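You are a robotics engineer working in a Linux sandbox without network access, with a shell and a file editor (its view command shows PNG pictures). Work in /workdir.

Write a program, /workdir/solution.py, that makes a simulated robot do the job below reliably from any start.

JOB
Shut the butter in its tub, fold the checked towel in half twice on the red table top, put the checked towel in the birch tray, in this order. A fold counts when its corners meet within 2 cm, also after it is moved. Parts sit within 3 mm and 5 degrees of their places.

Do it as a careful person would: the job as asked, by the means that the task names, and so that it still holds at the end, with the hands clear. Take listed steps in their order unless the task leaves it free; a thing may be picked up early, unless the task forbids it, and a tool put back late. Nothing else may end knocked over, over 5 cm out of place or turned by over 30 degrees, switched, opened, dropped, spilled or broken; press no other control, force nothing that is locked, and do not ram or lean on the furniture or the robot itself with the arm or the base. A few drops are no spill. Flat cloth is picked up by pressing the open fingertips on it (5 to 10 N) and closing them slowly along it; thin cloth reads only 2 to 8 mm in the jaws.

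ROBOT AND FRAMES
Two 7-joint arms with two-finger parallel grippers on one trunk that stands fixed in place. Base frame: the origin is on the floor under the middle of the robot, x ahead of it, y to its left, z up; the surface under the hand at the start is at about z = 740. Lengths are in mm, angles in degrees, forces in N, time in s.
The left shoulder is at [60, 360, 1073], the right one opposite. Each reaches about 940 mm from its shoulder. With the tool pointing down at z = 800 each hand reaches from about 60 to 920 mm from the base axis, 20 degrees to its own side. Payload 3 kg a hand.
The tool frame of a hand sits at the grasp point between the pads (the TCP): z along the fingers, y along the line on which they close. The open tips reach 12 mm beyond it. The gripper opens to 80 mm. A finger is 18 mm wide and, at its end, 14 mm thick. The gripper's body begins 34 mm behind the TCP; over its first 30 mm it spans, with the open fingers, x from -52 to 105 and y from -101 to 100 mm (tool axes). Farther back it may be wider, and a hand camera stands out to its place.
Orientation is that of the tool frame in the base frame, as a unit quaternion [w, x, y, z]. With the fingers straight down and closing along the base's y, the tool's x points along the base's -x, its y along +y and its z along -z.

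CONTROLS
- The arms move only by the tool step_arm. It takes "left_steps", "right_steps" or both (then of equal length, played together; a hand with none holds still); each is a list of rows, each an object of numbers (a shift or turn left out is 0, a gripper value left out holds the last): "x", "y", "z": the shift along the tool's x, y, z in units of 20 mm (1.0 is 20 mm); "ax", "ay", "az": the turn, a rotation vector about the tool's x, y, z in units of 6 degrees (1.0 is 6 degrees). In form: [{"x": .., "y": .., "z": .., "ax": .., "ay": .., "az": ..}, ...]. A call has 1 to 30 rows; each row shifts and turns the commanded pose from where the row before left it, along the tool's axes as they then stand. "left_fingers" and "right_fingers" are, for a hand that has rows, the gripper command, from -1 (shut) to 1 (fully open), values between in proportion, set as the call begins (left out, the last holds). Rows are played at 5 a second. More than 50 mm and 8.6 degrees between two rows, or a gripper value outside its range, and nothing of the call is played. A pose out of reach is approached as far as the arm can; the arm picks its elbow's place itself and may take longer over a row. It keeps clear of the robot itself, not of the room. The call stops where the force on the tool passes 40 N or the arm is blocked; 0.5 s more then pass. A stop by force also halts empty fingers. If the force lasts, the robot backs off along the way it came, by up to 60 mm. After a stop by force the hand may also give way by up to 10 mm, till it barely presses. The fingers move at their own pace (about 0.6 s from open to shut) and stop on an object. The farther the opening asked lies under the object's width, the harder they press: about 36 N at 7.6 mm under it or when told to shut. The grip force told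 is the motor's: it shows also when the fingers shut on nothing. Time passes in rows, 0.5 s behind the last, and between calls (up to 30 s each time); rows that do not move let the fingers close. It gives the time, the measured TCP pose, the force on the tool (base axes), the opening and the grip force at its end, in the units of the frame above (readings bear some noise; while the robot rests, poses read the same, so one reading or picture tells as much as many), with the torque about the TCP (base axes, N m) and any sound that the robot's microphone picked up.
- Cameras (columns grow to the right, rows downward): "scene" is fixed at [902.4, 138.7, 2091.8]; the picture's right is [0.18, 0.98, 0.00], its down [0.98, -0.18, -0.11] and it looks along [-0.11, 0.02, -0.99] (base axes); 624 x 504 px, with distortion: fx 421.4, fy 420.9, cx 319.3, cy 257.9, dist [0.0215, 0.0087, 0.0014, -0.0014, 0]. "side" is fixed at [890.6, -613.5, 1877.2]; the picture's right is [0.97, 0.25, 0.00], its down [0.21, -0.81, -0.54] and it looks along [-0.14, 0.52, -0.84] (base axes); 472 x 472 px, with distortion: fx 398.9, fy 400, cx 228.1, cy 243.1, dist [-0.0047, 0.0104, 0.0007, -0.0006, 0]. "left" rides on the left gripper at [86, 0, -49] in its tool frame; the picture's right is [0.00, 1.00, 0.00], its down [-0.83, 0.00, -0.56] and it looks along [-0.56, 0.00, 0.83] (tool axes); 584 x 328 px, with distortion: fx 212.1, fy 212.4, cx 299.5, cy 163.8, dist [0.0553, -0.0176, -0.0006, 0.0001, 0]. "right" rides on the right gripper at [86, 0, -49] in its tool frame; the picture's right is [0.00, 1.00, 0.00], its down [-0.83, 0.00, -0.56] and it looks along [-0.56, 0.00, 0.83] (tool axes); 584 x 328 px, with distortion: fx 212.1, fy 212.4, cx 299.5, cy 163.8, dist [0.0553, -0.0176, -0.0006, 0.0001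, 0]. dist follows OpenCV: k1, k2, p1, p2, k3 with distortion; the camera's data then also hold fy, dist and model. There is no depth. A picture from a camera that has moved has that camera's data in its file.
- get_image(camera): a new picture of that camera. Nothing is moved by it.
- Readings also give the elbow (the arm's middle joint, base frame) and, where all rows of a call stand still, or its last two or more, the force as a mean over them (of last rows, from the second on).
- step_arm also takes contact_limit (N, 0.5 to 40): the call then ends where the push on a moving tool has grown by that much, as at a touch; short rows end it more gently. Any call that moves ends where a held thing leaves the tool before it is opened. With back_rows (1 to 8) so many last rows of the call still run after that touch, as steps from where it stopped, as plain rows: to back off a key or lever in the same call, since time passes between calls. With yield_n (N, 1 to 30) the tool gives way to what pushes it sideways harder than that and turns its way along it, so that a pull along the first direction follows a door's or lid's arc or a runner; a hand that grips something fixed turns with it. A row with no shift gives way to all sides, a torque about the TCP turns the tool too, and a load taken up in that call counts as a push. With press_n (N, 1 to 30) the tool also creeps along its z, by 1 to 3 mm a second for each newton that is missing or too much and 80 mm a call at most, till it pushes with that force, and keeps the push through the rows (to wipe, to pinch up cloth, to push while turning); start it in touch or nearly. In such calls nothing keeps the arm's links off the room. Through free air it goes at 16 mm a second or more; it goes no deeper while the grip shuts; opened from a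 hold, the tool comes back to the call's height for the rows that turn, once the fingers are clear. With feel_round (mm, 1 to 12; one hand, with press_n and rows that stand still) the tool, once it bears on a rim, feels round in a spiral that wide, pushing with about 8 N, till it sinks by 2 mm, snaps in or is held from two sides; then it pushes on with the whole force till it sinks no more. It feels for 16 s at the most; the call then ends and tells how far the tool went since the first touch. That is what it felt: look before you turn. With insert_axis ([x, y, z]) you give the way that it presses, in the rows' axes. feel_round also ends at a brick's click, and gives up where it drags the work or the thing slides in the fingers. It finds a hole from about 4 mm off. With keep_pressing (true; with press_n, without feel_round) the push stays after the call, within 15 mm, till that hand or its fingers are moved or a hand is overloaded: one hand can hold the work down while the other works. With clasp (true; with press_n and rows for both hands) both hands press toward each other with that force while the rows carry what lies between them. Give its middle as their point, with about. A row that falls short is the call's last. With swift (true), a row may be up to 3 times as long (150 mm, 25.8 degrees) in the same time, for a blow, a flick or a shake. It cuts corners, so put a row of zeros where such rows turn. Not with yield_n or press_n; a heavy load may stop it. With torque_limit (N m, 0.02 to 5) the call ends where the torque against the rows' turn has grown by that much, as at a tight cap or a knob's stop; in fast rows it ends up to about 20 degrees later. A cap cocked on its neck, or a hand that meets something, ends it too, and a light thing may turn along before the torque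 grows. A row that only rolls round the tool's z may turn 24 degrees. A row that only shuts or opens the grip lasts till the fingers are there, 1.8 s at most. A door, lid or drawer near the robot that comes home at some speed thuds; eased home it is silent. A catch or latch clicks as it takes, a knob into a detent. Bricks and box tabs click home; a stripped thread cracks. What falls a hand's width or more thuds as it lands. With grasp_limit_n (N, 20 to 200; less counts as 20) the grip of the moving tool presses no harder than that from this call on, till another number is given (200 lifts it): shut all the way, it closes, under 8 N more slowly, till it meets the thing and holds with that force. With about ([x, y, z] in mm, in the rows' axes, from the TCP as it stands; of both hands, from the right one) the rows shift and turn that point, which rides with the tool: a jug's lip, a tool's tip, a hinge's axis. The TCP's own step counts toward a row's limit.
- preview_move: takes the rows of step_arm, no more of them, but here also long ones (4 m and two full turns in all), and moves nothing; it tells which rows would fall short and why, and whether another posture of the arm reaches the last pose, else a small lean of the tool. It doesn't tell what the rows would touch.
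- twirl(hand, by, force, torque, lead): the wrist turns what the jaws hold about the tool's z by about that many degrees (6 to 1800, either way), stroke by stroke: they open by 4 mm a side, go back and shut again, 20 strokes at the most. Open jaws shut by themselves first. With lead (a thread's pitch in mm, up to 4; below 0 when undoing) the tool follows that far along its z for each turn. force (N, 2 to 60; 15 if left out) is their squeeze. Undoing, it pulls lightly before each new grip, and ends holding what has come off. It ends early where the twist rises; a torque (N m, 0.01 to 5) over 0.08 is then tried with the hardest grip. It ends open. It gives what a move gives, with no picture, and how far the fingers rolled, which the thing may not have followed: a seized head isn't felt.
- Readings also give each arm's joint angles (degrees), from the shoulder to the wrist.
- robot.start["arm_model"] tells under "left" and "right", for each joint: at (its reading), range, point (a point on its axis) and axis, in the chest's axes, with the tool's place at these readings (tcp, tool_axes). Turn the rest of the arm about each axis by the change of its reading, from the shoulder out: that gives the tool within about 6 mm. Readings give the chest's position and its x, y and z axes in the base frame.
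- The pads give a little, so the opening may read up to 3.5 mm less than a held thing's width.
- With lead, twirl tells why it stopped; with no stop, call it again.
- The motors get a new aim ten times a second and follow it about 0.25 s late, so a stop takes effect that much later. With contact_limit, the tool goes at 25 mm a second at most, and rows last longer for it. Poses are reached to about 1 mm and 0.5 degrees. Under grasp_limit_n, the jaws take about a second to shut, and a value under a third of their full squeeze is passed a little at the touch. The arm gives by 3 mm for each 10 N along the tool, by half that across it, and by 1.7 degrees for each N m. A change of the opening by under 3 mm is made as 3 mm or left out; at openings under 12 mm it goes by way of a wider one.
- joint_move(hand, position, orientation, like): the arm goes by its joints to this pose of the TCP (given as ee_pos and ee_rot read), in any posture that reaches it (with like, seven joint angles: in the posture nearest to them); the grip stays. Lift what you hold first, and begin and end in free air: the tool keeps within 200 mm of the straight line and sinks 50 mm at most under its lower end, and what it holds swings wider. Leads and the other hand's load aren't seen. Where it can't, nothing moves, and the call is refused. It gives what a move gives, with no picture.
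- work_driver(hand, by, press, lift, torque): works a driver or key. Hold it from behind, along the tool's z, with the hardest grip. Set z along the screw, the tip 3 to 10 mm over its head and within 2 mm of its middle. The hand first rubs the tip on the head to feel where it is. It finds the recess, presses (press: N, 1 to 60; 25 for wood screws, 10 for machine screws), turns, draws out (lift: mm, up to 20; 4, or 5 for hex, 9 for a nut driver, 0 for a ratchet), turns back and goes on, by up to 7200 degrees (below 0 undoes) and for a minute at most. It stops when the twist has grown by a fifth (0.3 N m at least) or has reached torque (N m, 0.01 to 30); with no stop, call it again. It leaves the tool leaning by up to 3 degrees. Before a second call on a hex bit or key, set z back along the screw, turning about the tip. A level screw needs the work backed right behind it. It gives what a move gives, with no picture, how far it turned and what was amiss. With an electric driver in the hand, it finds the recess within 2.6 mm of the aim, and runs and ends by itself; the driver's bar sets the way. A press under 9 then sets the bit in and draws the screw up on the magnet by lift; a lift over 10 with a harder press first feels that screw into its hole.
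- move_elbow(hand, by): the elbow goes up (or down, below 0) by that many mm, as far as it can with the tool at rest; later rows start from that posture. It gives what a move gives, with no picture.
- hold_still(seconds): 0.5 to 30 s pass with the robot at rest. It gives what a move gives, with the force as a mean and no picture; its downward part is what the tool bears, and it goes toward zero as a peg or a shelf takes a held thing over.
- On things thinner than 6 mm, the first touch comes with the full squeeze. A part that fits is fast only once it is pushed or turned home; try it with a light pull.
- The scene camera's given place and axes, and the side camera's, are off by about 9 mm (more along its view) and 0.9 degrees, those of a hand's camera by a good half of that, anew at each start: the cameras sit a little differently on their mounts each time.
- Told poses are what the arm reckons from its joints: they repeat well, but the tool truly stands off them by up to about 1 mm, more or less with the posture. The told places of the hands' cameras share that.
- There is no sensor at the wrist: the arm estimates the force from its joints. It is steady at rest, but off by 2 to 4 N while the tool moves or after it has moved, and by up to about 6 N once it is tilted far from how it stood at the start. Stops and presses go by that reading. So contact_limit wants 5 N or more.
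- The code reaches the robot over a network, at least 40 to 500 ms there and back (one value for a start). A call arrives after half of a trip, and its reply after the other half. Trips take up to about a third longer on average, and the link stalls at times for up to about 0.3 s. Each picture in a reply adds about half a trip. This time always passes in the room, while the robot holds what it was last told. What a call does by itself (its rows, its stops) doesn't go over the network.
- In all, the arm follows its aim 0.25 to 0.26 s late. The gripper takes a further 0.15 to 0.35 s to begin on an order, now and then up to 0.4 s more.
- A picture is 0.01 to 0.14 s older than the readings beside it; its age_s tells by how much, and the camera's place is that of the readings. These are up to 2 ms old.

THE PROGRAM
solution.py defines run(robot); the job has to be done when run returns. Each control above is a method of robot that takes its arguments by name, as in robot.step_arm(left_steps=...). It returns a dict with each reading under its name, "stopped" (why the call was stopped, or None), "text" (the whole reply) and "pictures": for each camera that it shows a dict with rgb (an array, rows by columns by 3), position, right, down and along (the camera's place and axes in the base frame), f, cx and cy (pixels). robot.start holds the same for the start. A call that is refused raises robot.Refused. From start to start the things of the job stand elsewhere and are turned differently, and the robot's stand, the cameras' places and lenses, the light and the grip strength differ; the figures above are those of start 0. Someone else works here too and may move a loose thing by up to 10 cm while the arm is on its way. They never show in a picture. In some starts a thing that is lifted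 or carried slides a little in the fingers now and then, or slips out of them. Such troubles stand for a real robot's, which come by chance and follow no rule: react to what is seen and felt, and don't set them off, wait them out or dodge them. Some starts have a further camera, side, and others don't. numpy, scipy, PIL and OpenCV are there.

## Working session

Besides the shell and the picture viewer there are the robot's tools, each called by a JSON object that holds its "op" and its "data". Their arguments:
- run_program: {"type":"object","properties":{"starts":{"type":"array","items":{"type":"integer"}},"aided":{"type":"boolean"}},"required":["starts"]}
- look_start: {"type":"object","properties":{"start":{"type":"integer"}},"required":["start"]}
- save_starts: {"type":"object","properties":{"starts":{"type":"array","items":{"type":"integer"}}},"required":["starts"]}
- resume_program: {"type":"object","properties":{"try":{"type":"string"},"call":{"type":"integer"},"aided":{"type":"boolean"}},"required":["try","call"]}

Start 0 reads:
time_s: 0.0
left_ee_pos: [318.6, 691.1, 1005.6]
left_ee_rot: [0.0, 0.0, 1.0, 0.001]
left_ft_force: [0.0, 0.0, 0.0]
left_torque: [0.0, 0.0, 0.0]
left_grip_width: 79.9
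left_gripper_force: 0.0
left_joint angles: [-52.8, -17.1, 0.8, 147.6, 0.2, 49.3, -52.2]
left_elbow: [52.9, 348.1, 1398.9]
right_ee_pos: [631.2, -125.3, 1029.1]
right_ee_rot: [0.0, 0.002, 1.0, 0.0]
right_ft_force: [0.0, 0.0, 0.0]
right_torque: [0.0, 0.0, 0.0]
right_grip_width: 79.9
right_gripper_force: 0.1
right_joint angles: [18.5, 14.1, 4.2, 106.4, -1.2, 59.6, 23.3]
right_elbow: [207.0, -304.9, 1359.0]
chest position: [0.0, 0.0, 1073.1]
chest axes: [[1.0, 0.0, 0.0], [0.0, 1.0, 0.0], [0.0, 0.0, 1.0]]
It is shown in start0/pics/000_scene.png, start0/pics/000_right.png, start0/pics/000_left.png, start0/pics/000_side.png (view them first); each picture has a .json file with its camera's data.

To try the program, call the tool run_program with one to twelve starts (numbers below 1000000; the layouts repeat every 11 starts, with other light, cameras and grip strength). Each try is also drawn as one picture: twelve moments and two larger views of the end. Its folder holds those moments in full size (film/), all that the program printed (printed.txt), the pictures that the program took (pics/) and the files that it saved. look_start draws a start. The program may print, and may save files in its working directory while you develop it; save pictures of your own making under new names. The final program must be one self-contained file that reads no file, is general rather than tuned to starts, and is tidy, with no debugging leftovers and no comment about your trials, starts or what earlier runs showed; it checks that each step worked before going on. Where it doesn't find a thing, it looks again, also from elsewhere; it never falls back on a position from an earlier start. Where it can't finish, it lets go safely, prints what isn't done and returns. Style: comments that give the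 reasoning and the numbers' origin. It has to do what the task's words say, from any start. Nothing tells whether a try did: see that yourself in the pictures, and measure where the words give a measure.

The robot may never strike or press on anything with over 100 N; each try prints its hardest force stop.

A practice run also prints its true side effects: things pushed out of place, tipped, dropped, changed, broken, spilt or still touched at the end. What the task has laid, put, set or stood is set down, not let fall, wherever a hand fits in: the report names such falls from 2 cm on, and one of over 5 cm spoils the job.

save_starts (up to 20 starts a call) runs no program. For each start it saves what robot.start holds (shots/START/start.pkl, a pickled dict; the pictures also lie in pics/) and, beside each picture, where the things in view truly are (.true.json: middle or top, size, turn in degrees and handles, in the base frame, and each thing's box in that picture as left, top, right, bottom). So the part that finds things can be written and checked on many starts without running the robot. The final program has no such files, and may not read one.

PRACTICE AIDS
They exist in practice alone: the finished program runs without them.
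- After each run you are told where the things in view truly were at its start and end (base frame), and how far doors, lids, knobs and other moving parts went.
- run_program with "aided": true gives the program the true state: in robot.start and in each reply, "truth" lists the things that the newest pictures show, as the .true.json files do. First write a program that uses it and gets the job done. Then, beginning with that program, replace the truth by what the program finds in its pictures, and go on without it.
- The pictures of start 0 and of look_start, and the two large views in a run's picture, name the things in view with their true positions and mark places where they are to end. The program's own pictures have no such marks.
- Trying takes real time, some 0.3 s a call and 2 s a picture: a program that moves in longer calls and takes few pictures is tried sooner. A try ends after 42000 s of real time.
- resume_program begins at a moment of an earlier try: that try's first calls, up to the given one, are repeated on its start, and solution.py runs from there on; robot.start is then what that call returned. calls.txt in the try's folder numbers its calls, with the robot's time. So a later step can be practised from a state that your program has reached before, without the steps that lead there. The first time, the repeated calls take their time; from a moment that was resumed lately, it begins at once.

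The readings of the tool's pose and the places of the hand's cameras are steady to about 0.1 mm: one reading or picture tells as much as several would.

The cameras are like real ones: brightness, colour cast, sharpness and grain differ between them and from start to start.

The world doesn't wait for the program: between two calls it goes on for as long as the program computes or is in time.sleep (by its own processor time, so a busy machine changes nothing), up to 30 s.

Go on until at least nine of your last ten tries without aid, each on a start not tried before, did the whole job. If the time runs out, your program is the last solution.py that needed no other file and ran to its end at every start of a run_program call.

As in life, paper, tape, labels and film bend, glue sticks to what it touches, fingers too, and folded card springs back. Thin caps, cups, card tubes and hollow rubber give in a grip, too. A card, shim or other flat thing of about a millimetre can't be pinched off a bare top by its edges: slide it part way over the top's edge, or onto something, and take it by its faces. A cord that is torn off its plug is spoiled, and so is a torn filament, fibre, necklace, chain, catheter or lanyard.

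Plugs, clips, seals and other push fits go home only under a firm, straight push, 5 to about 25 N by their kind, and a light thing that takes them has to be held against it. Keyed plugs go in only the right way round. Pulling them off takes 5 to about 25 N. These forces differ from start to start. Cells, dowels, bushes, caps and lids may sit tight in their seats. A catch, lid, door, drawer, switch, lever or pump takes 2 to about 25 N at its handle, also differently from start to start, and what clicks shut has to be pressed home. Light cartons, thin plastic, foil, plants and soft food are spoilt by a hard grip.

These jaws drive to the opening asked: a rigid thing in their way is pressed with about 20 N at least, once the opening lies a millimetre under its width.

```bash
cd /workdir; ls -laR . | head -50; cat start0/pics/*.json; nproc; free -g; python3 -c "import cv2, scipy, numpy; print(cv2.__version__, scipy.__version__, numpy.__version__)"
```

```text
.:
total 16
drwxr-xr-x  4 agent agent 4096 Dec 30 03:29 .
drwxr-xr-x 22 root  root  4096 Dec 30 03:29 ..
drwxr-xr-x  2 agent agent 4096 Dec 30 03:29 pics
drwxr-xr-x  3 agent agent 4096 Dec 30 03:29 start0

./pics:
total 8
drwxr-xr-x 2 agent agent 4096 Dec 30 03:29 .
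drwxr-xr-x 4 agent agent 4096 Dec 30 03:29 ..

./start0:
total 12
drwxr-xr-x 3 agent agent 4096 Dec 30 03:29 .
drwxr-xr-x 4 agent agent 4096 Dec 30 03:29 ..
drwxr-xr-x 2 agent agent 4096 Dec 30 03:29 pics

./start0/pics:
total 1372
drwxr-xr-x 2 agent agent   4096 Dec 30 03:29 .
drwxr-xr-x 3 agent agent   4096 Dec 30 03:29 ..
-rw-r--r-- 1 agent agent    271 Jan  1  1970 000_left.json
-rw-r--r-- 1 agent agent 304822 Jan  1  1970 000_left.png
-rw-r--r-- 1 agent agent    274 Jan  1  1970 000_right.json
-rw-r--r-- 1 agent agent 254426 Jan  1  1970 000_right.png
-rw-r--r-- 1 agent agent    272 Jan  1  1970 000_scene.json
-rw-r--r-- 1 agent agent 493240 Jan  1  1970 000_scene.png
-rw-r--r-- 1 agent agent    273 Jan  1  1970 000_side.json
-rw-r--r-- 1 agent agent 316989 Jan  1  1970 000_side.png
{"position": [231.2, 691.1, 1054.6], "right": [0.001, 1.0, 0.0022], "down": [0.8266, -0.0021, 0.5628], "along": [0.5628, 0.0012, -0.8266], "f": 212.1, "cx": 299.5, "cy": 163.8, "fy": 212.4, "dist": [0.0553, -0.0176, -0.0006, 0.0001, 0], "model": "radial", "age_s": 0.028}{"position": [546.7, -126.0, 1077.7], "right": [0.0042, 1.0, -0.0002], "down": [0.827, -0.0034, 0.5622], "along": [0.5622, -0.0026, -0.8271], "f": 212.1, "cx": 299.5, "cy": 163.8, "fy": 212.4, "dist": [0.0553, -0.0176, -0.0006, 0.0001, 0], "model": "radial", "age_s": 0.025}{"position": [902.4, 138.7, 2091.8], "right": [0.1818, 0.9833, 0.0], "down": [0.9771, -0.1807, -0.1124], "along": [-0.1105, 0.0204, -0.9937], "f": 421.4, "cx": 319.3, "cy": 257.9, "fy": 420.9, "dist": [0.0215, 0.0087, 0.0014, -0.0014, 0], "model": "radial", "age_s": 0.03}{"position": [890.6, -613.5, 1877.2], "right": [0.9671, 0.2545, 0.0], "down": [0.2138, -0.8123, -0.5426], "along": [-0.1381, 0.5247, -0.84], "f": 398.9, "cx": 228.1, "cy": 243.1, "fy":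 400.0, "dist": [-0.0047, 0.0104, 0.0007, -0.0006, 0], "model": "radial", "age_s": 0.053}2
               total        used        free      shared  buff/cache   available
Mem:               3           0           3           0           0           3
Swap:              0           0           0
4.12.0 1.16.1 2.3.5
```

View /workdir/start0/pics/000_scene.png

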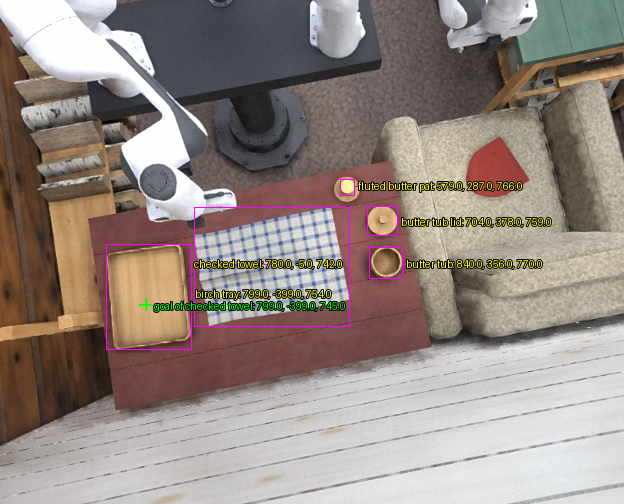

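View /workdir/start0/pics/000_side.png

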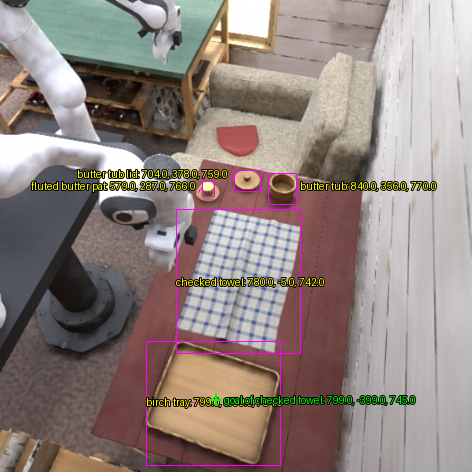

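View /workdir/start0/pics/000_right.png

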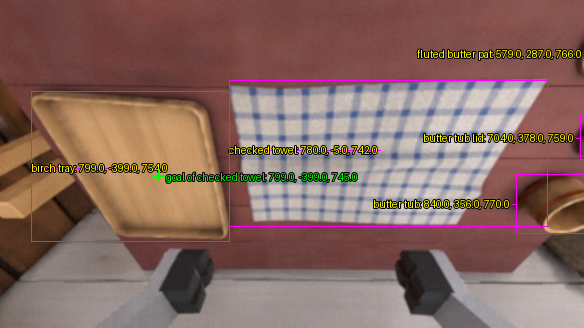

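View /workdir/start0/pics/000_left.png

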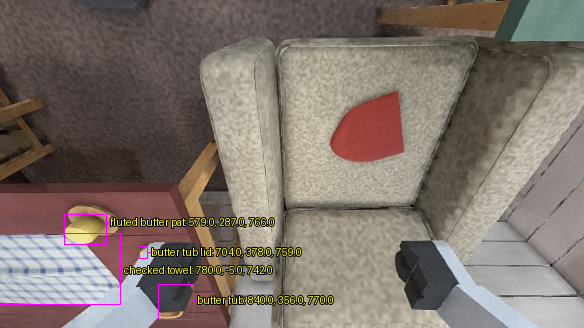

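{"op": "save_starts", "data": {"starts": [0,1,2,3,4,5,6,7,8,9,10,11,12,13,14,15,16,17,18,19]}}

```text
shots/0: start.pkl, pics/000_scene.true.json, pics/000_right.true.json, pics/000_left.true.json, pics/000_side.true.json
shots/1: start.pkl, pics/000_scene.true.json, pics/000_right.true.json, pics/000_left.true.json, pics/000_side.true.json
shots/2: start.pkl, pics/000_scene.true.json, pics/000_right.true.json, pics/000_left.true.json, pics/000_side.true.json
shots/3: start.pkl, pics/000_scene.true.json, pics/000_right.true.json, pics/000_left.true.json, pics/000_side.true.json
shots/4: start.pkl, pics/000_scene.true.json, pics/000_right.true.json, pics/000_left.true.json, pics/000_side.true.json
shots/5: start.pkl, pics/000_scene.true.json, pics/000_right.true.json, pics/000_left.true.json, pics/000_side.true.json
shots/6: start.pkl, pics/000_scene.true.json, pics/000_right.true.json, pics/000_left.true.json, pics/000_side.true.json
shots/7: start.pkl, pics/000_scene.true.json, pics/000_right.true.json, pics/000_left.true.json, pics/000_side.true.json
shots/8: start.pkl, pics/000_scene.true.json, pics/000_right.true.json, pics/000_left.true.json, pics/000_side.true.json
shots/9: start.pkl, pics/000_scene.true.json, pics/000_right.true.json, pics/000_left.true.json, pics/000_side.true.json
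shots/10: start.pkl, pics/000_scene.true.json, pics/000_right.true.json, pics/000_left.true.json, pics/000_side.true.json
shots/11: start.pkl, pics/000_scene.true.json, pics/000_right.true.json, pics/000_left.true.json, pics/000_side.true.json
shots/12: start.pkl, pics/000_scene.true.json, pics/000_right.true.json, pics/000_left.true.json, pics/000_side.true.json
shots/13: start.pkl, pics/000_scene.true.json, pics/000_right.true.json, pics/000_left.true.json, pics/000_side.true.json
shots/14: start.pkl, pics/000_scene.true.json, pics/000_right.true.json, pics/000_left.true.json, pics/000_side.true.json
shots/15: start.pkl, pics/000_scene.true.json, pics/000_right.true.json, pics/000_left.true.json, pics/000_side.true.json
shots/16: start.pkl, pics/000_scene.true.json, pics/000_right.true.json, pics/000_left.true.json, pics/000_side.true.json
shots/17: start.pkl, pics/000_scene.true.json, pics/000_right.true.json, pics/000_left.true.json, pics/000_side.true.json
shots/18: start.pkl, pics/000_scene.true.json, pics/000_right.true.json, pics/000_left.true.json, pics/000_side.true.json
shots/19: start.pkl, pics/000_scene.true.json, pics/000_right.true.json, pics/000_left.true.json, pics/000_side.true.json
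```

```bash
cd /workdir; ls -R shots/0; cat shots/0/pics/000_scene.true.json; python3 -c "
import pickle,numpy as np
d=pickle.load(open('shots/0/start.pkl','rb'))
def show(d,p=''):
    for k,v in d.items():
        if isinstance(v,dict): print(p,k,':'); show(v,p+'  ')
        elif isinstance(v,np.ndarray) and v.size>20: print(p,k,v.shape,v.dtype)
        else: print(p,k,repr(v))
show(d)
"
```

```text
shots/0:
pics
start.pkl

shots/0/pics:
000_left.json
000_left.png
000_left.true.json
000_right.json
000_right.png
000_right.true.json
000_scene.json
000_scene.png
000_scene.true.json
000_side.json
000_side.png
000_side.true.json
{"time_s": 0.0, "things": [{"name": "butter tub", "centre": [840.0, 356.0, 770.0], "size": [94.0, 94.0, 60.0], "yaw": -112.0, "tilt": 0, "foot_top_z": [740.0, 800.0], "box": [369, 247, 402, 278]}, {"name": "fluted butter pat", "centre": [579.0, 287.0, 766.0], "size": [45.0, 45.0, 36.0], "yaw": -77.0, "tilt": 0, "foot_top_z": [748.0, 784.0], "box": [340, 179, 354, 195]}, {"name": "butter tub lid", "centre": [704.0, 378.0, 759.0], "size": [96.0, 96.0, 38.0], "yaw": -96.0, "tilt": 0, "foot_top_z": [740.0, 778.0], "box": [367, 206, 397, 235]}, {"name": "checked towel", "centre": [780.0, -5.0, 742.0], "corners": [[933.0, 224.0, 741.0], [625.0, 224.0, 741.0], [631.0, -233.0, 741.0], [929.0, -232.0, 741.0]], "top_z": 758.0, "own_corners": [[631.0, -233.0, 741.0], [929.0, -232.0, 741.0], [933.0, 224.0, 741.0], [625.0, 224.0, 741.0]], "lies_open": 0.98, "box": [194, 207, 349, 326]}, {"name": "red table top", "top": [820.0, -55.0, 740.0], "size": [1000.0, 610.0], "yaw": -90.0}, {"name": "birch tray", "top": [799.0, -399.0, 745.0], "size": [222.0, 292.0], "yaw": -93.0}, {"name": "birch tray", "centre": [799.0, -399.0, 754.0], "size": [235.0, 305.0, 28.0], "yaw":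 -93.0, "tilt": 0, "foot_top_z": [740.0, 768.0], "box": [106, 244, 191, 349]}]} stopped None
 text 'time_s: 0.0\nleft_ee_pos: [318.6, 691.1, 1005.6]\nleft_ee_rot: [0.0, 0.0, 1.0, 0.001]\nleft_ft_force: [0.0, 0.0, 0.0]\nleft_torque: [0.0, 0.0, 0.0]\nleft_grip_width: 79.9\nleft_gripper_force: 0.0\nleft_joint angles: [-52.8, -17.1, 0.8, 147.6, 0.2, 49.3, -52.2]\nleft_elbow: [52.9, 348.1, 1398.9]\nright_ee_pos: [631.2, -125.3, 1029.1]\nright_ee_rot: [0.0, 0.002, 1.0, 0.0]\nright_ft_force: [0.0, 0.0, 0.0]\nright_torque: [0.0, 0.0, 0.0]\nright_grip_width: 79.9\nright_gripper_force: 0.1\nright_joint angles: [18.5, 14.1, 4.2, 106.4, -1.2, 59.6, 23.3]\nright_elbow: [207.0, -304.9, 1359.0]\nchest position: [0.0, 0.0, 1073.1]\nchest axes: [[1.0, 0.0, 0.0], [0.0, 1.0, 0.0], [0.0, 0.0, 1.0]]'
 time_s 0.0
 left_ee_pos [318.6, 691.1, 1005.6]
 left_ee_rot [0.0, 0.0, 1.0, 0.001]
 left_ft_force [0.0, 0.0, 0.0]
 left_torque [0.0, 0.0, 0.0]
 left_grip_width 79.9
 left_gripper_force 0.0
 left_joint angles [-52.8, -17.1, 0.8, 147.6, 0.2, 49.3, -52.2]
 left_elbow [52.9, 348.1, 1398.9]
 right_ee_pos [631.2, -125.3, 1029.1]
 right_ee_rot [0.0, 0.002, 1.0, 0.0]
 right_ft_force [0.0, 0.0, 0.0]
 right_torque [0.0, 0.0, 0.0]
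 right_grip_width 79.9
 right_gripper_force 0.1
 right_joint angles [18.5, 14.1, 4.2, 106.4, -1.2, 59.6, 23.3]
 right_elbow [207.0, -304.9, 1359.0]
 chest position [0.0, 0.0, 1073.1]
 chest axes [[1.0, 0.0, 0.0], [0.0, 1.0, 0.0], [0.0, 0.0, 1.0]]
 pictures :
   scene :
     position array([ 902.4,  138.7, 2091.8])
     right array([0.1818, 0.9833, 0.    ])
     down array([ 0.9771, -0.1807, -0.1124])
     along array([-0.1105,  0.0204, -0.9937])
     f 421.4
     cx 319.3
     cy 257.9
     fy 420.9
     dist array([ 0.0215,  0.0087,  0.0014, -0.0014,  0.    ])
     model 'radial'
     age_s 0.03
     rgb (504, 624, 3) uint8
   right :
     position array([ 546.7, -126. , 1077.7])
     right array([ 4.2e-03,  1.0e+00, -2.0e-04])
     down array([ 0.827 , -0.0034,  0.5622])
     along array([ 0.5622, -0.0026, -0.8271])
     f 212.1
     cx 299.5
     cy 163.8
     fy 212.4
     dist array([ 0.0553, -0.0176, -0.0006,  0.0001,  0.    ])
     model 'radial'
     age_s 0.025
     rgb (328, 584, 3) uint8
   left :
     position array([ 231.2,  691.1, 1054.6])
     right array([0.001 , 1.    , 0.0022])
     down array([ 0.8266, -0.0021,  0.5628])
     along array([ 0.5628,  0.0012, -0.8266])
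     f 212.1
     cx 299.5
     cy 163.8
     fy 212.4
     dist array([ 0.0553, -0.0176, -0.0006,  0.0001,  0.    ])
     model 'radial'
     age_s 0.028
     rgb (328, 584, 3) uint8
   side :
     position array([ 890.6, -613.5, 1877.2])
     right array([0.9671, 0.2545, 0.    ])
     down array([ 0.2138, -0.8123, -0.5426])
     along array([-0.1381,  0.5247, -0.84  ])
     f 398.9
     cx 228.1
     cy 243.1
     fy 400.0
     dist array([-0.0047,  0.0104,  0.0007, -0.0006,  0.    ])
     model 'radial'
     age_s 0.053
     rgb (472, 472, 3) uint8
 arm_model :
   left :
     at [-52.76, -17.05, 0.77, 147.61, 0.23, 49.3, -52.21]
     range [[-164.0, 164.0], [-99.0, 99.0], [-164.0, 164.0], [6.0, 174.0], [-164.0, 164.0], [-33.0, 179.0], [-209.0, 119.0]]
     point [[60.0, 360.0, 0.0], [60.0, 360.0, 0.0], [3.9, 286.2, 302.1], [52.5, 348.3, 326.3], [264.5, 621.1, 139.3], [264.5, 621.1, 139.3], [318.5, 690.8, 32.5]]
     axis [[0.0, 0.0, -1.0], [-0.7962, 0.6051, 0.0], [0.1774, 0.2335, -0.956], [-0.7883, 0.6153, 0.004], [-0.4655, -0.6005, 0.6502], [-0.7899, 0.6133, 0.001], [-0.0008, -0.0026, 1.0]]
     slides [False, False, False, False, False, False, False]
     tcp [318.6, 691.1, -67.5]
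     tool_axes [[-1.0, 0.0007, -0.0008], [0.0007, 1.0, 0.0026], [0.0008, 0.0026, -1.0]]
   right :
     at [18.49, 14.08, 4.15, 106.41, -1.17, 59.56, 23.32]
     range [[-164.0, 164.0], [-99.0, 99.0], [-164.0, 164.0], [6.0, 174.0], [-164.0, 164.0], [-33.0, 179.0], [-209.0, 119.0]]
     point [[60.0, -360.0, 0.0], [60.0, -360.0, 0.0], [132.9, -335.6, 306.5], [206.7, -304.7, 286.5], [550.3, -159.9, 163.0], [550.3, -159.9, 163.0], [631.2, -125.3, 56.0]]
     axis [[0.0, 0.0, 1.0], [-0.3171, 0.9484, 0.0], [0.2307, 0.0771, 0.97], [-0.3829, 0.9236, 0.0176], [0.7929, 0.3384, -0.5067], [-0.3925, 0.9198, -0.0001], [0.0, -0.0001, -1.0]]
     slides [False, False, False, False, False, False, False]
     tcp [631.2, -125.3, -44.0]
     tool_axes [[-1.0, 0.0036, 0.0], [0.0036, 1.0, -0.0001], [0.0, -0.0001, -1.0]]
```

```bash
cd /workdir; mkdir -p dev; python3 -c "
import pickle,numpy as np,json,cv2
ims=[]
for s in range(20):
    d=pickle.load(open(f'shots/{s}/start.pkl','rb'))
    print('==',s,list(d['pictures']), 'L',d['left_ee_pos'],d['left_ee_rot'],'R',d['right_ee_pos'],d['right_ee_rot'], d['chest position'])
    p=d['pictures']['scene']; print('  cam',p['position'],p['along'],p['f'],p['rgb'].shape, d['pictures']['left']['f'],d['pictures']['left']['rgb'].shape)
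    t=json.load(open(f'shots/{s}/pics/000_scene.true.json'))
    for th in t['things']:
        th=dict(th); th.pop('box',None); th.pop('own_corners',None)
        print('   ',list(th.values()))
    ims.append(cv2.resize(p['rgb'],(624,504)))
for k in range(0,20,4):
    g=np.vstack([np.hstack(ims[k:k+2]),np.hstack(ims[k+2:k+4])])
    cv2.imwrite(f'dev/sc{k}.png',g[...,::-1])
"
```

```text
== 0 ['scene', 'right', 'left', 'side'] L [318.6, 691.1, 1005.6] [0.0, 0.0, 1.0, 0.001] R [631.2, -125.3, 1029.1] [0.0, 0.002, 1.0, 0.0] [0.0, 0.0, 1073.1]
  cam [ 902.4  138.7 2091.8] [-0.1105  0.0204 -0.9937] 421.4 (504, 624, 3) 212.1 (328, 584, 3)
    ['butter tub', [840.0, 356.0, 770.0], [94.0, 94.0, 60.0], -112.0, 0, [740.0, 800.0]]
    ['fluted butter pat', [579.0, 287.0, 766.0], [45.0, 45.0, 36.0], -77.0, 0, [748.0, 784.0]]
    ['butter tub lid', [704.0, 378.0, 759.0], [96.0, 96.0, 38.0], -96.0, 0, [740.0, 778.0]]
    ['checked towel', [780.0, -5.0, 742.0], [[933.0, 224.0, 741.0], [625.0, 224.0, 741.0], [631.0, -233.0, 741.0], [929.0, -232.0, 741.0]], 758.0, 0.98]
    ['red table top', [820.0, -55.0, 740.0], [1000.0, 610.0], -90.0]
    ['birch tray', [799.0, -399.0, 745.0], [222.0, 292.0], -93.0]
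    ['birch tray', [799.0, -399.0, 754.0], [235.0, 305.0, 28.0], -93.0, 0, [740.0, 768.0]]
== 1 ['scene', 'right', 'left', 'side'] L [574.3, 284.8, 1090.1] [0.0, 0.0, 1.0, 0.0] R [556.3, -113.1, 1079.6] [0.0, 0.0, 1.0, 0.0] [0.0, -0.0, 1073.0]
  cam [ 939.1 -265.7 1984.5] [-0.1958  0.2608 -0.9453] 523.9 (504, 624, 3) 212.1 (328, 584, 3)
    ['butter tub', [860.0, 335.0, 770.0], [94.0, 94.0, 60.0], -53.0, 0, [740.0, 800.0]]
    ['fluted butter pat', [580.0, 341.0, 766.0], [45.0, 45.0, 36.0], -80.0, 0, [748.0, 784.0]]
    ['butter tub lid', [719.0, 302.0, 759.0], [96.0, 96.0, 38.0], -82.0, 0, [740.0, 778.0]]
    ['checked towel', [780.0, -5.0, 742.0], [[933.0, 224.0, 741.0], [625.0, 224.0, 741.0], [631.0, -233.0, 741.0], [929.0, -232.0, 741.0]], 758.0, 0.98]
    ['red table top', [820.0, -55.0, 740.0], [1000.0, 610.0], -90.0]
    ['birch tray', [810.0, -401.0, 745.0], [222.0, 292.0], -84.0]
    ['round butter board', [580.0, 341.0, 744.0], [84.0, 84.0, 8.0], -80.0, 0, [740.0, 748.0]]
== 2 ['scene', 'right', 'left', 'side'] L [581.8, 379.1, 1097.5] [0.0, 0.0, 1.0, 0.0] R [625.0, -217.3, 1062.7] [0.0, 0.0, 1.0, 0.0] [0.1, -0.0, 1073.1]
  cam [ 844.3 -222.6 2005.9] [-0.1326  0.2198 -0.9665] 553.1 (504, 624, 3) 212.1 (328, 584, 3)
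    ['butter tub', [848.0, 311.0, 770.0], [94.0, 94.0, 60.0], -70.0, 0, [740.0, 800.0]]
    ['fluted butter pat', [583.0, 322.0, 766.0], [45.0, 45.0, 36.0], -89.0, 0, [748.0, 784.0]]
    ['butter tub lid', [713.0, 372.0, 759.0], [96.0, 96.0, 38.0], -81.0, 0, [740.0, 778.0]]
    ['checked towel', [780.0, -5.0, 742.0], [[933.0, 224.0, 741.0], [625.0, 224.0, 741.0], [631.0, -233.0, 741.0], [929.0, -232.0, 741.0]], 758.0, 0.98]
    ['red table top', [820.0, -55.0, 740.0], [1000.0, 610.0], -90.0]
    ['birch tray', [711.0, -382.0, 745.0], [222.0, 292.0], -92.0]
    ['round butter board', [583.0, 322.0, 744.0], [84.0, 84.0, 8.0], -89.0, 0, [740.0, 748.0]]
    ['birch tray', [711.0, -382.0, 754.0], [235.0, 305.0, 28.0], -92.0, 0, [740.0, 768.0]]
== 3 ['scene', 'right', 'left', 'side'] L [441.8, 321.8, 1092.5] [0.0, 0.0, 1.0, 0.0] R [555.7, -142.0, 1019.6] [0.0, 0.0, 1.0, 0.0] [-0.0, -0.2, 1073.1]
  cam [ 735.4 -270.9 2000.7] [-0.0757  0.1875 -0.9794] 516.4 (504, 624, 3) 212.1 (328, 584, 3)
    ['butter tub', [850.0, 339.0, 770.0], [94.0, 94.0, 60.0], -54.0, 0, [740.0, 800.0]]
    ['fluted butter pat', [592.0, 304.0, 766.0], [45.0, 45.0, 36.0], -72.0, 0, [748.0, 784.0]]
    ['butter tub lid', [711.0, 342.0, 759.0], [96.0, 96.0, 38.0], -90.0, 0, [740.0, 778.0]]
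    ['checked towel', [780.0, -5.0, 742.0], [[933.0, 224.0, 741.0], [625.0, 224.0, 741.0], [631.0, -233.0, 741.0], [929.0, -232.0, 741.0]], 758.0, 0.98]
    ['red table top', [820.0, -55.0, 740.0], [1000.0, 610.0], -90.0]
    ['birch tray', [765.0, -398.0, 745.0], [222.0, 292.0], -99.0]
    ['round butter board', [592.0, 304.0, 744.0], [84.0, 84.0, 8.0], -72.0, 0, [740.0, 748.0]]
    ['birch tray', [765.0, -398.0, 754.0], [235.0, 305.0, 28.0], -99.0, 0, [740.0, 768.0]]
== 4 ['scene', 'right', 'left', 'side'] L [427.7, 307.1, 1091.3] [-0.001, 0.0, 1.0, -0.001] R [660.8, -170.9, 1082.9] [0.0, 0.0, 1.0, 0.0] [0.1, 0.0, 1073.3]
  cam [ 843.7  107.5 2006.7] [-0.1506 -0.0497 -0.9873] 418.3 (504, 624, 3) 212.1 (328, 584, 3)
    ['butter tub', [853.0, 336.0, 770.0], [94.0, 94.0, 60.0], -69.0, 0, [740.0, 800.0]]
    ['fluted butter pat', [583.0, 374.0, 766.0], [45.0, 45.0, 36.0], -94.0, 0, [748.0, 784.0]]
    ['butter tub lid', [711.0, 365.0, 759.0], [96.0, 96.0, 38.0], -83.0, 0, [740.0, 778.0]]
    ['checked towel', [780.0, -5.0, 742.0], [[933.0, 224.0, 741.0], [625.0, 224.0, 741.0], [631.0, -233.0, 741.0], [929.0, -232.0, 741.0]], 758.0, 0.98]
    ['red table top', [820.0, -55.0, 740.0], [1000.0, 610.0], -90.0]
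    ['birch tray', [728.0, -390.0, 745.0], [222.0, 292.0], -76.0]
    ['round butter board', [583.0, 374.0, 744.0], [84.0, 84.0, 8.0], -94.0, 0, [740.0, 748.0]]
    ['birch tray', [728.0, -390.0, 754.0], [235.0, 305.0, 28.0], -76.0, 0, [740.0, 768.0]]
== 5 ['scene', 'right', 'left', 'side'] L [559.9, 367.3, 1002.3] [0.0, 0.0, 1.0, 0.0] R [631.4, -112.0, 1003.7] [0.0, 0.0, 1.0, 0.0] [0.1, -0.2, 1072.9]
  cam [ 752.  -193.5 2013.1] [-0.0215  0.1411 -0.9898] 485.0 (504, 624, 3) 212.1 (328, 584, 3)
    ['butter tub', [843.0, 362.0, 770.0], [94.0, 94.0, 60.0], -118.0, 0, [740.0, 800.0]]
    ['fluted butter pat', [591.0, 373.0, 766.0], [45.0, 45.0, 36.0], -88.0, 0, [748.0, 784.0]]
    ['butter tub lid', [710.0, 330.0, 759.0], [96.0, 96.0, 38.0], -90.0, 0, [740.0, 778.0]]
    ['checked towel', [780.0, -5.0, 742.0], [[933.0, 224.0, 741.0], [625.0, 224.0, 741.0], [631.0, -233.0, 741.0], [929.0, -232.0, 741.0]], 758.0, 0.98]
    ['red table top', [820.0, -55.0, 740.0], [1000.0, 610.0], -90.0]
    ['birch tray', [699.0, -407.0, 745.0], [222.0, 292.0], -93.0]
    ['round butter board', [591.0, 373.0, 744.0], [84.0, 84.0, 8.0], -88.0, 0, [740.0, 748.0]]
    ['birch tray', [699.0, -407.0, 754.0], [235.0, 305.0, 28.0], -93.0, 0, [740.0, 768.0]]
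== 6 ['scene', 'right', 'left', 'side'] L [521.1, 354.7, 1030.6] [0.0, 0.0, 1.0, 0.0] R [497.3, -159.5, 1087.1] [0.0, 0.0, 1.0, 0.0] [0.3, 0.3, 1073.1]
  cam [ 705.1 -130.6 2018.9] [ 0.0403  0.068  -0.9969] 438.3 (504, 624, 3) 212.1 (328, 584, 3)
    ['butter tub', [865.0, 340.0, 770.0], [94.0, 94.0, 60.0], -80.0, 0, [740.0, 800.0]]
    ['fluted butter pat', [592.0, 327.0, 766.0], [45.0, 45.0, 36.0], -82.0, 0, [748.0, 784.0]]
    ['butter tub lid', [707.0, 294.0, 759.0], [96.0, 96.0, 38.0], -96.0, 0, [740.0, 778.0]]
    ['checked towel', [780.0, -5.0, 742.0], [[933.0, 224.0, 741.0], [625.0, 224.0, 741.0], [631.0, -233.0, 741.0], [929.0, -232.0, 741.0]], 758.0, 0.98]
    ['red table top', [820.0, -55.0, 740.0], [1000.0, 610.0], -90.0]
    ['birch tray', [736.0, -360.0, 745.0], [222.0, 292.0], -92.0]
    ['round butter board', [592.0, 327.0, 744.0], [84.0, 84.0, 8.0], -82.0, 0, [740.0, 748.0]]
== 7 ['scene', 'right', 'left', 'side'] L [602.8, 318.7, 1040.3] [0.0, -0.001, 1.0, 0.0] R [510.5, -191.3, 1071.2] [0.0, -0.001, 1.0, 0.0] [-0.1, 0.1, 1073.0]
  cam [ 736.9 -274.5 2006.1] [-0.0516  0.1822 -0.9819] 534.8 (504, 624, 3) 212.1 (328, 584, 3)
    ['butter tub', [840.0, 325.0, 770.0], [94.0, 94.0, 60.0], -83.0, 0, [740.0, 800.0]]
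    ['fluted butter pat', [571.0, 274.0, 766.0], [45.0, 45.0, 36.0], -89.0, 0, [748.0, 784.0]]
    ['butter tub lid', [688.0, 344.0, 759.0], [96.0, 96.0, 38.0], -103.0, 0, [740.0, 778.0]]
    ['checked towel', [780.0, -5.0, 742.0], [[933.0, 224.0, 741.0], [625.0, 224.0, 741.0], [631.0, -233.0, 741.0], [929.0, -232.0, 741.0]], 758.0, 0.98]
    ['red table top', [820.0, -55.0, 740.0], [1000.0, 610.0], -90.0]
    ['birch tray', [740.0, -403.0, 745.0], [222.0, 292.0], -84.0]
    ['round butter board', [571.0, 274.0, 744.0], [84.0, 84.0, 8.0], -89.0, 0, [740.0, 748.0]]
== 8 ['scene', 'right', 'left', 'side'] L [432.6, 307.7, 1082.0] [0.0, 0.0, 1.0, 0.0] R [635.6, -193.9, 1085.8] [0.001, -0.001, 1.0, 0.0] [-0.1, 0.0, 1072.9]
  cam [ 569.7 -439.6 1939.9] [ 0.004   0.354  -0.9352] 405.4 (504, 624, 3) 212.1 (328, 584, 3)
    ['butter tub', [862.0, 368.0, 770.0], [94.0, 94.0, 60.0], -68.0, 0, [740.0, 800.0]]
    ['fluted butter pat', [590.0, 306.0, 766.0], [45.0, 45.0, 36.0], -119.0, 0, [748.0, 784.0]]
    ['butter tub lid', [729.0, 362.0, 759.0], [96.0, 96.0, 38.0], -79.0, 0, [740.0, 778.0]]
    ['checked towel', [780.0, -5.0, 742.0], [[933.0, 224.0, 741.0], [625.0, 224.0, 741.0], [631.0, -233.0, 741.0], [929.0, -232.0, 741.0]], 758.0, 0.98]
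    ['red table top', [820.0, -55.0, 740.0], [1000.0, 610.0], -90.0]
    ['birch tray', [692.0, -371.0, 745.0], [222.0, 292.0], -87.0]
    ['round butter board', [590.0, 306.0, 744.0], [84.0, 84.0, 8.0], -119.0, 0, [740.0, 748.0]]
    ['birch tray', [692.0, -371.0, 754.0], [235.0, 305.0, 28.0], -87.0, 0, [740.0, 768.0]]
== 9 ['scene', 'right', 'left', 'side'] L [321.1, 688.6, 1066.1] [0.0, 0.0, 1.0, 0.0] R [506.6, -149.5, 999.3] [0.0, 0.0, 1.0, 0.0] [0.0, 0.0, 1072.7]
  cam [ 864.7    4.4 2105.3] [-0.2383  0.0511 -0.9698] 523.4 (504, 624, 3) 212.1 (328, 584, 3)
    ['butter tub', [830.0, 351.0, 770.0], [94.0, 94.0, 60.0], -97.0, 0, [740.0, 800.0]]
    ['fluted butter pat', [599.0, 314.0, 766.0], [45.0, 45.0, 36.0], -98.0, 0, [748.0, 784.0]]
    ['butter tub lid', [710.0, 330.0, 759.0], [96.0, 96.0, 38.0], -90.0, 0, [740.0, 778.0]]
    ['checked towel', [780.0, -5.0, 742.0], [[933.0, 224.0, 741.0], [625.0, 224.0, 741.0], [631.0, -233.0, 741.0], [929.0, -232.0, 741.0]], 758.0, 0.98]
    ['red table top', [820.0, -55.0, 740.0], [1000.0, 610.0], -90.0]
    ['birch tray', [769.0, -420.0, 745.0], [222.0, 292.0], -89.0]
== 10 ['scene', 'right', 'left', 'side'] L [572.4, 336.1, 1055.7] [0.0, 0.0, 1.0, 0.0] R [616.1, -181.8, 1081.4] [-0.001, 0.0, 1.0, 0.0] [-0.1, 0.1, 1073.0]
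  cam [ 858.7 -161.9 2010. ] [-0.1524  0.1753 -0.9726] 511.3 (504, 624, 3) 212.1 (328, 584, 3)
    ['butter tub', [851.0, 370.0, 770.0], [94.0, 94.0, 60.0], -109.0, 0, [740.0, 800.0]]
    ['fluted butter pat', [590.0, 354.0, 766.0], [45.0, 45.0, 36.0], -101.0, 0, [748.0, 784.0]]
    ['butter tub lid', [724.0, 372.0, 759.0], [96.0, 96.0, 38.0], -87.0, 0, [740.0, 778.0]]
    ['checked towel', [780.0, -5.0, 742.0], [[933.0, 224.0, 741.0], [625.0, 224.0, 741.0], [631.0, -233.0, 741.0], [929.0, -232.0, 741.0]], 758.0, 0.98]
    ['red table top', [820.0, -55.0, 740.0], [1000.0, 610.0], -90.0]
    ['birch tray', [769.0, -416.0, 745.0], [222.0, 292.0], -88.0]
    ['round butter board', [590.0, 354.0, 744.0], [84.0, 84.0, 8.0], -101.0, 0, [740.0, 748.0]]
    ['birch tray', [769.0, -416.0, 754.0], [235.0, 305.0, 28.0], -88.0, 0, [740.0, 768.0]]
== 11 ['scene', 'right', 'left', 'side'] L [613.4, 317.3, 1084.4] [0.0, 0.0, 1.0, 0.0] R [619.6, -123.5, 1069.9] [0.0, 0.0, 1.0, 0.0] [0.2, 0.0, 1072.9]
  cam [ 886.4  202.5 1983.5] [-0.1293 -0.1405 -0.9816] 404.4 (504, 624, 3) 212.1 (328, 584, 3)
    ['butter tub', [840.0, 356.0, 770.0], [94.0, 94.0, 60.0], -112.0, 0, [740.0, 800.0]]
    ['fluted butter pat', [579.0, 287.0, 766.0], [45.0, 45.0, 36.0], -77.0, 0, [748.0, 784.0]]
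    ['butter tub lid', [704.0, 378.0, 759.0], [96.0, 96.0, 38.0], -96.0, 0, [740.0, 778.0]]
    ['checked towel', [780.0, -5.0, 742.0], [[933.0, 224.0, 741.0], [625.0, 224.0, 741.0], [631.0, -233.0, 741.0], [929.0, -232.0, 741.0]], 758.0, 0.98]
    ['red table top', [820.0, -55.0, 740.0], [1000.0, 610.0], -90.0]
    ['birch tray', [799.0, -399.0, 745.0], [222.0, 292.0], -93.0]
    ['round butter board', [579.0, 287.0, 744.0], [84.0, 84.0, 8.0], -77.0, 0, [740.0, 748.0]]
== 12 ['scene', 'right', 'left', 'side'] L [527.7, 373.8, 994.9] [0.0, 0.0, 1.0, 0.0] R [548.1, -191.3, 1038.3] [0.0, 0.0, 1.0, 0.0] [0.0, 0.0, 1073.0]
  cam [ 643.2 -138.3 2019. ] [ 0.0707  0.085  -0.9939] 442.8 (504, 624, 3) 212.1 (328, 584, 3)
    ['butter tub', [860.0, 335.0, 770.0], [94.0, 94.0, 60.0], -53.0, 0, [740.0, 800.0]]
    ['fluted butter pat', [580.0, 341.0, 766.0], [45.0, 45.0, 36.0], -80.0, 0, [748.0, 784.0]]
    ['butter tub lid', [719.0, 302.0, 759.0], [96.0, 96.0, 38.0], -82.0, 0, [740.0, 778.0]]
    ['checked towel', [780.0, -5.0, 742.0], [[933.0, 224.0, 741.0], [625.0, 224.0, 741.0], [631.0, -233.0, 741.0], [929.0, -232.0, 741.0]], 758.0, 0.98]
    ['red table top', [820.0, -55.0, 740.0], [1000.0, 610.0], -90.0]
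    ['birch tray', [810.0, -401.0, 745.0], [222.0, 292.0], -84.0]
    ['round butter board', [580.0, 341.0, 744.0], [84.0, 84.0, 8.0], -80.0, 0, [740.0, 748.0]]
    ['birch tray', [810.0, -401.0, 754.0], [235.0, 305.0, 28.0], -84.0, 0, [740.0, 768.0]]
== 13 ['scene', 'right', 'left', 'side'] L [320.6, 689.1, 1007.9] [0.0, 0.0, 1.0, 0.0] R [502.9, -128.7, 1052.5] [-0.001, 0.0, 1.0, 0.0] [-0.1, -0.1, 1073.1]
  cam [ 444.6 -155.5 2052. ] [ 0.1501  0.1511 -0.9771] 484.4 (504, 624, 3) 212.1 (328, 584, 3)
    ['butter tub', [848.0, 311.0, 770.0], [94.0, 94.0, 60.0], -70.0, 0, [740.0, 800.0]]
    ['fluted butter pat', [583.0, 322.0, 766.0], [45.0, 45.0, 36.0], -89.0, 0, [748.0, 784.0]]
    ['butter tub lid', [713.0, 372.0, 759.0], [96.0, 96.0, 38.0], -81.0, 0, [740.0, 778.0]]
    ['checked towel', [780.0, -5.0, 742.0], [[933.0, 224.0, 741.0], [625.0, 224.0, 741.0], [631.0, -233.0, 741.0], [929.0, -232.0, 741.0]], 758.0, 0.98]
    ['red table top', [820.0, -55.0, 740.0], [1000.0, 610.0], -90.0]
    ['birch tray', [711.0, -382.0, 745.0], [222.0, 292.0], -92.0]
    ['birch tray', [711.0, -382.0, 754.0], [235.0, 305.0, 28.0], -92.0, 0, [740.0, 768.0]]
== 14 ['scene', 'right', 'left', 'side'] L [475.6, 231.4, 1085.9] [0.0, 0.0, 1.0, 0.0] R [549.6, -137.1, 1020.7] [0.0, 0.0, 1.0, 0.0] [0.2, -0.2, 1073.2]
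  cam [ 650.9 -107.1 2017.6] [ 0.0836  0.1046 -0.991 ] 400.9 (504, 624, 3) 212.1 (328, 584, 3)
    ['butter tub', [850.0, 339.0, 770.0], [94.0, 94.0, 60.0], -54.0, 0, [740.0, 800.0]]
    ['fluted butter pat', [592.0, 304.0, 766.0], [45.0, 45.0, 36.0], -72.0, 0, [748.0, 784.0]]
    ['butter tub lid', [711.0, 342.0, 759.0], [96.0, 96.0, 38.0], -90.0, 0, [740.0, 778.0]]
    ['checked towel', [780.0, -5.0, 742.0], [[933.0, 224.0, 741.0], [625.0, 224.0, 741.0], [631.0, -233.0, 741.0], [929.0, -232.0, 741.0]], 758.0, 0.98]
    ['red table top', [820.0, -55.0, 740.0], [1000.0, 610.0], -90.0]
    ['birch tray', [765.0, -398.0, 745.0], [222.0, 292.0], -99.0]
    ['round butter board', [592.0, 304.0, 744.0], [84.0, 84.0, 8.0], -72.0, 0, [740.0, 748.0]]
    ['birch tray', [765.0, -398.0, 754.0], [235.0, 305.0, 28.0], -99.0, 0, [740.0, 768.0]]
== 15 ['scene', 'right', 'left', 'side'] L [574.4, 310.4, 1020.4] [0.0, 0.0, 1.0, 0.0] R [675.0, -106.9, 1078.8] [0.0, 0.0, 1.0, 0.0] [-0.0, -0.0, 1073.0]
  cam [ 714.  -433.5 1957.4] [-0.0384  0.3108 -0.9497] 469.8 (504, 624, 3) 212.1 (328, 584, 3)
    ['butter tub', [853.0, 336.0, 770.0], [94.0, 94.0, 60.0], -69.0, 0, [740.0, 800.0]]
    ['fluted butter pat', [583.0, 374.0, 766.0], [45.0, 45.0, 36.0], -94.0, 0, [748.0, 784.0]]
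    ['butter tub lid', [711.0, 365.0, 759.0], [96.0, 96.0, 38.0], -83.0, 0, [740.0, 778.0]]
    ['checked towel', [780.0, -5.0, 742.0], [[933.0, 224.0, 741.0], [625.0, 224.0, 741.0], [631.0, -233.0, 741.0], [929.0, -232.0, 741.0]], 758.0, 0.98]
    ['red table top', [820.0, -55.0, 740.0], [1000.0, 610.0], -90.0]
    ['birch tray', [728.0, -390.0, 745.0], [222.0, 292.0], -76.0]
    ['round butter board', [583.0, 374.0, 744.0], [84.0, 84.0, 8.0], -94.0, 0, [740.0, 748.0]]
    ['birch tray', [728.0, -390.0, 754.0], [235.0, 305.0, 28.0], -76.0, 0, [740.0, 768.0]]
== 16 ['scene', 'right', 'left', 'side'] L [462.4, 338.2, 1045.1] [0.0, 0.0, 1.0, 0.0] R [605.3, -157.2, 1084.0] [0.0, 0.0, 1.0, 0.0] [-0.1, -0.1, 1072.9]
  cam [ 863.7 -238.1 1998. ] [-0.1814  0.2439 -0.9527] 528.1 (504, 624, 3) 212.1 (328, 584, 3)
    ['butter tub', [843.0, 362.0, 770.0], [94.0, 94.0, 60.0], -118.0, 0, [740.0, 800.0]]
    ['fluted butter pat', [591.0, 373.0, 766.0], [45.0, 45.0, 36.0], -88.0, 0, [748.0, 784.0]]
    ['butter tub lid', [710.0, 330.0, 759.0], [96.0, 96.0, 38.0], -90.0, 0, [740.0, 778.0]]
    ['checked towel', [780.0, -5.0, 742.0], [[933.0, 224.0, 741.0], [625.0, 224.0, 741.0], [631.0, -233.0, 741.0], [929.0, -232.0, 741.0]], 758.0, 0.98]
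    ['red table top', [820.0, -55.0, 740.0], [1000.0, 610.0], -90.0]
    ['birch tray', [699.0, -407.0, 745.0], [222.0, 292.0], -93.0]
    ['round butter board', [591.0, 373.0, 744.0], [84.0, 84.0, 8.0], -88.0, 0, [740.0, 748.0]]
    ['birch tray', [699.0, -407.0, 754.0], [235.0, 305.0, 28.0], -93.0, 0, [740.0, 768.0]]
== 17 ['scene', 'right', 'left', 'side'] L [531.5, 346.9, 991.6] [-0.001, -0.002, 1.0, -0.001] R [603.5, -201.8, 1021.2] [0.0, 0.0, 1.0, 0.0] [0.0, 0.0, 1073.0]
  cam [ 799.6 -372.7 1973. ] [-0.0489  0.2761 -0.9599] 487.2 (504, 624, 3) 212.1 (328, 584, 3)
    ['butter tub', [865.0, 340.0, 770.0], [94.0, 94.0, 60.0], -80.0, 0, [740.0, 800.0]]
    ['fluted butter pat', [592.0, 327.0, 766.0], [45.0, 45.0, 36.0], -82.0, 0, [748.0, 784.0]]
    ['butter tub lid', [707.0, 294.0, 759.0], [96.0, 96.0, 38.0], -96.0, 0, [740.0, 778.0]]
    ['checked towel', [780.0, -5.0, 742.0], [[933.0, 224.0, 741.0], [625.0, 224.0, 741.0], [631.0, -233.0, 741.0], [929.0, -232.0, 741.0]], 758.0, 0.98]
    ['red table top', [820.0, -55.0, 740.0], [1000.0, 610.0], -90.0]
    ['birch tray', [736.0, -360.0, 745.0], [222.0, 292.0], -92.0]
    ['round butter board', [592.0, 327.0, 744.0], [84.0, 84.0, 8.0], -82.0, 0, [740.0, 748.0]]
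    ['birch tray', [736.0, -360.0, 754.0], [235.0, 305.0, 28.0], -92.0, 0, [740.0, 768.0]]
== 18 ['scene', 'right', 'left', 'side'] L [536.3, 332.1, 1049.0] [0.001, 0.001, 1.0, 0.0] R [625.0, -106.9, 1009.0] [0.0, 0.0, 1.0, 0.0] [0.0, -0.0, 1072.9]
  cam [ 801.4 -371.3 1979.2] [-0.0523  0.2707 -0.9612] 499.3 (504, 624, 3) 212.1 (328, 584, 3)
    ['butter tub', [840.0, 325.0, 770.0], [94.0, 94.0, 60.0], -83.0, 0, [740.0, 800.0]]
    ['fluted butter pat', [571.0, 274.0, 766.0], [45.0, 45.0, 36.0], -89.0, 0, [748.0, 784.0]]
    ['butter tub lid', [688.0, 344.0, 759.0], [96.0, 96.0, 38.0], -103.0, 0, [740.0, 778.0]]
    ['checked towel', [780.0, -5.0, 742.0], [[933.0, 224.0, 741.0], [625.0, 224.0, 741.0], [631.0, -233.0, 741.0], [929.0, -232.0, 741.0]], 758.0, 0.98]
    ['red table top', [820.0, -55.0, 740.0], [1000.0, 610.0], -90.0]
    ['birch tray', [740.0, -403.0, 745.0], [222.0, 292.0], -84.0]
    ['round butter board', [571.0, 274.0, 744.0], [84.0, 84.0, 8.0], -89.0, 0, [740.0, 748.0]]
    ['birch tray', [740.0, -403.0, 754.0], [235.0, 305.0, 28.0], -84.0, 0, [740.0, 768.0]]
== 19 ['scene', 'right', 'left', 'side'] L [459.5, 331.5, 1095.5] [-0.001, 0.001, 1.0, 0.001] R [561.5, -134.9, 1002.6] [0.0, 0.0, 1.0, -0.001] [-0.1, -0.0, 1073.0]
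  cam [ 613.8 -471.2 1933.5] [-0.0118  0.3643 -0.9312] 424.2 (504, 624, 3) 212.1 (328, 584, 3)
    ['butter tub', [862.0, 368.0, 770.0], [94.0, 94.0, 60.0], -68.0, 0, [740.0, 800.0]]
    ['fluted butter pat', [590.0, 306.0, 766.0], [45.0, 45.0, 36.0], -119.0, 0, [748.0, 784.0]]
    ['butter tub lid', [729.0, 362.0, 759.0], [96.0, 96.0, 38.0], -79.0, 0, [740.0, 778.0]]
    ['checked towel', [780.0, -5.0, 742.0], [[933.0, 224.0, 741.0], [625.0, 224.0, 741.0], [631.0, -233.0, 741.0], [929.0, -232.0, 741.0]], 758.0, 0.98]
    ['red table top', [820.0, -55.0, 740.0], [1000.0, 610.0], -90.0]
    ['birch tray', [692.0, -371.0, 745.0], [222.0, 292.0], -87.0]
    ['birch tray', [692.0, -371.0, 754.0], [235.0, 305.0, 28.0], -87.0, 0, [740.0, 768.0]]
    ['round butter board', [590.0, 306.0, 744.0], [84.0, 84.0, 8.0], -119.0, 0, [740.0, 748.0]]
```

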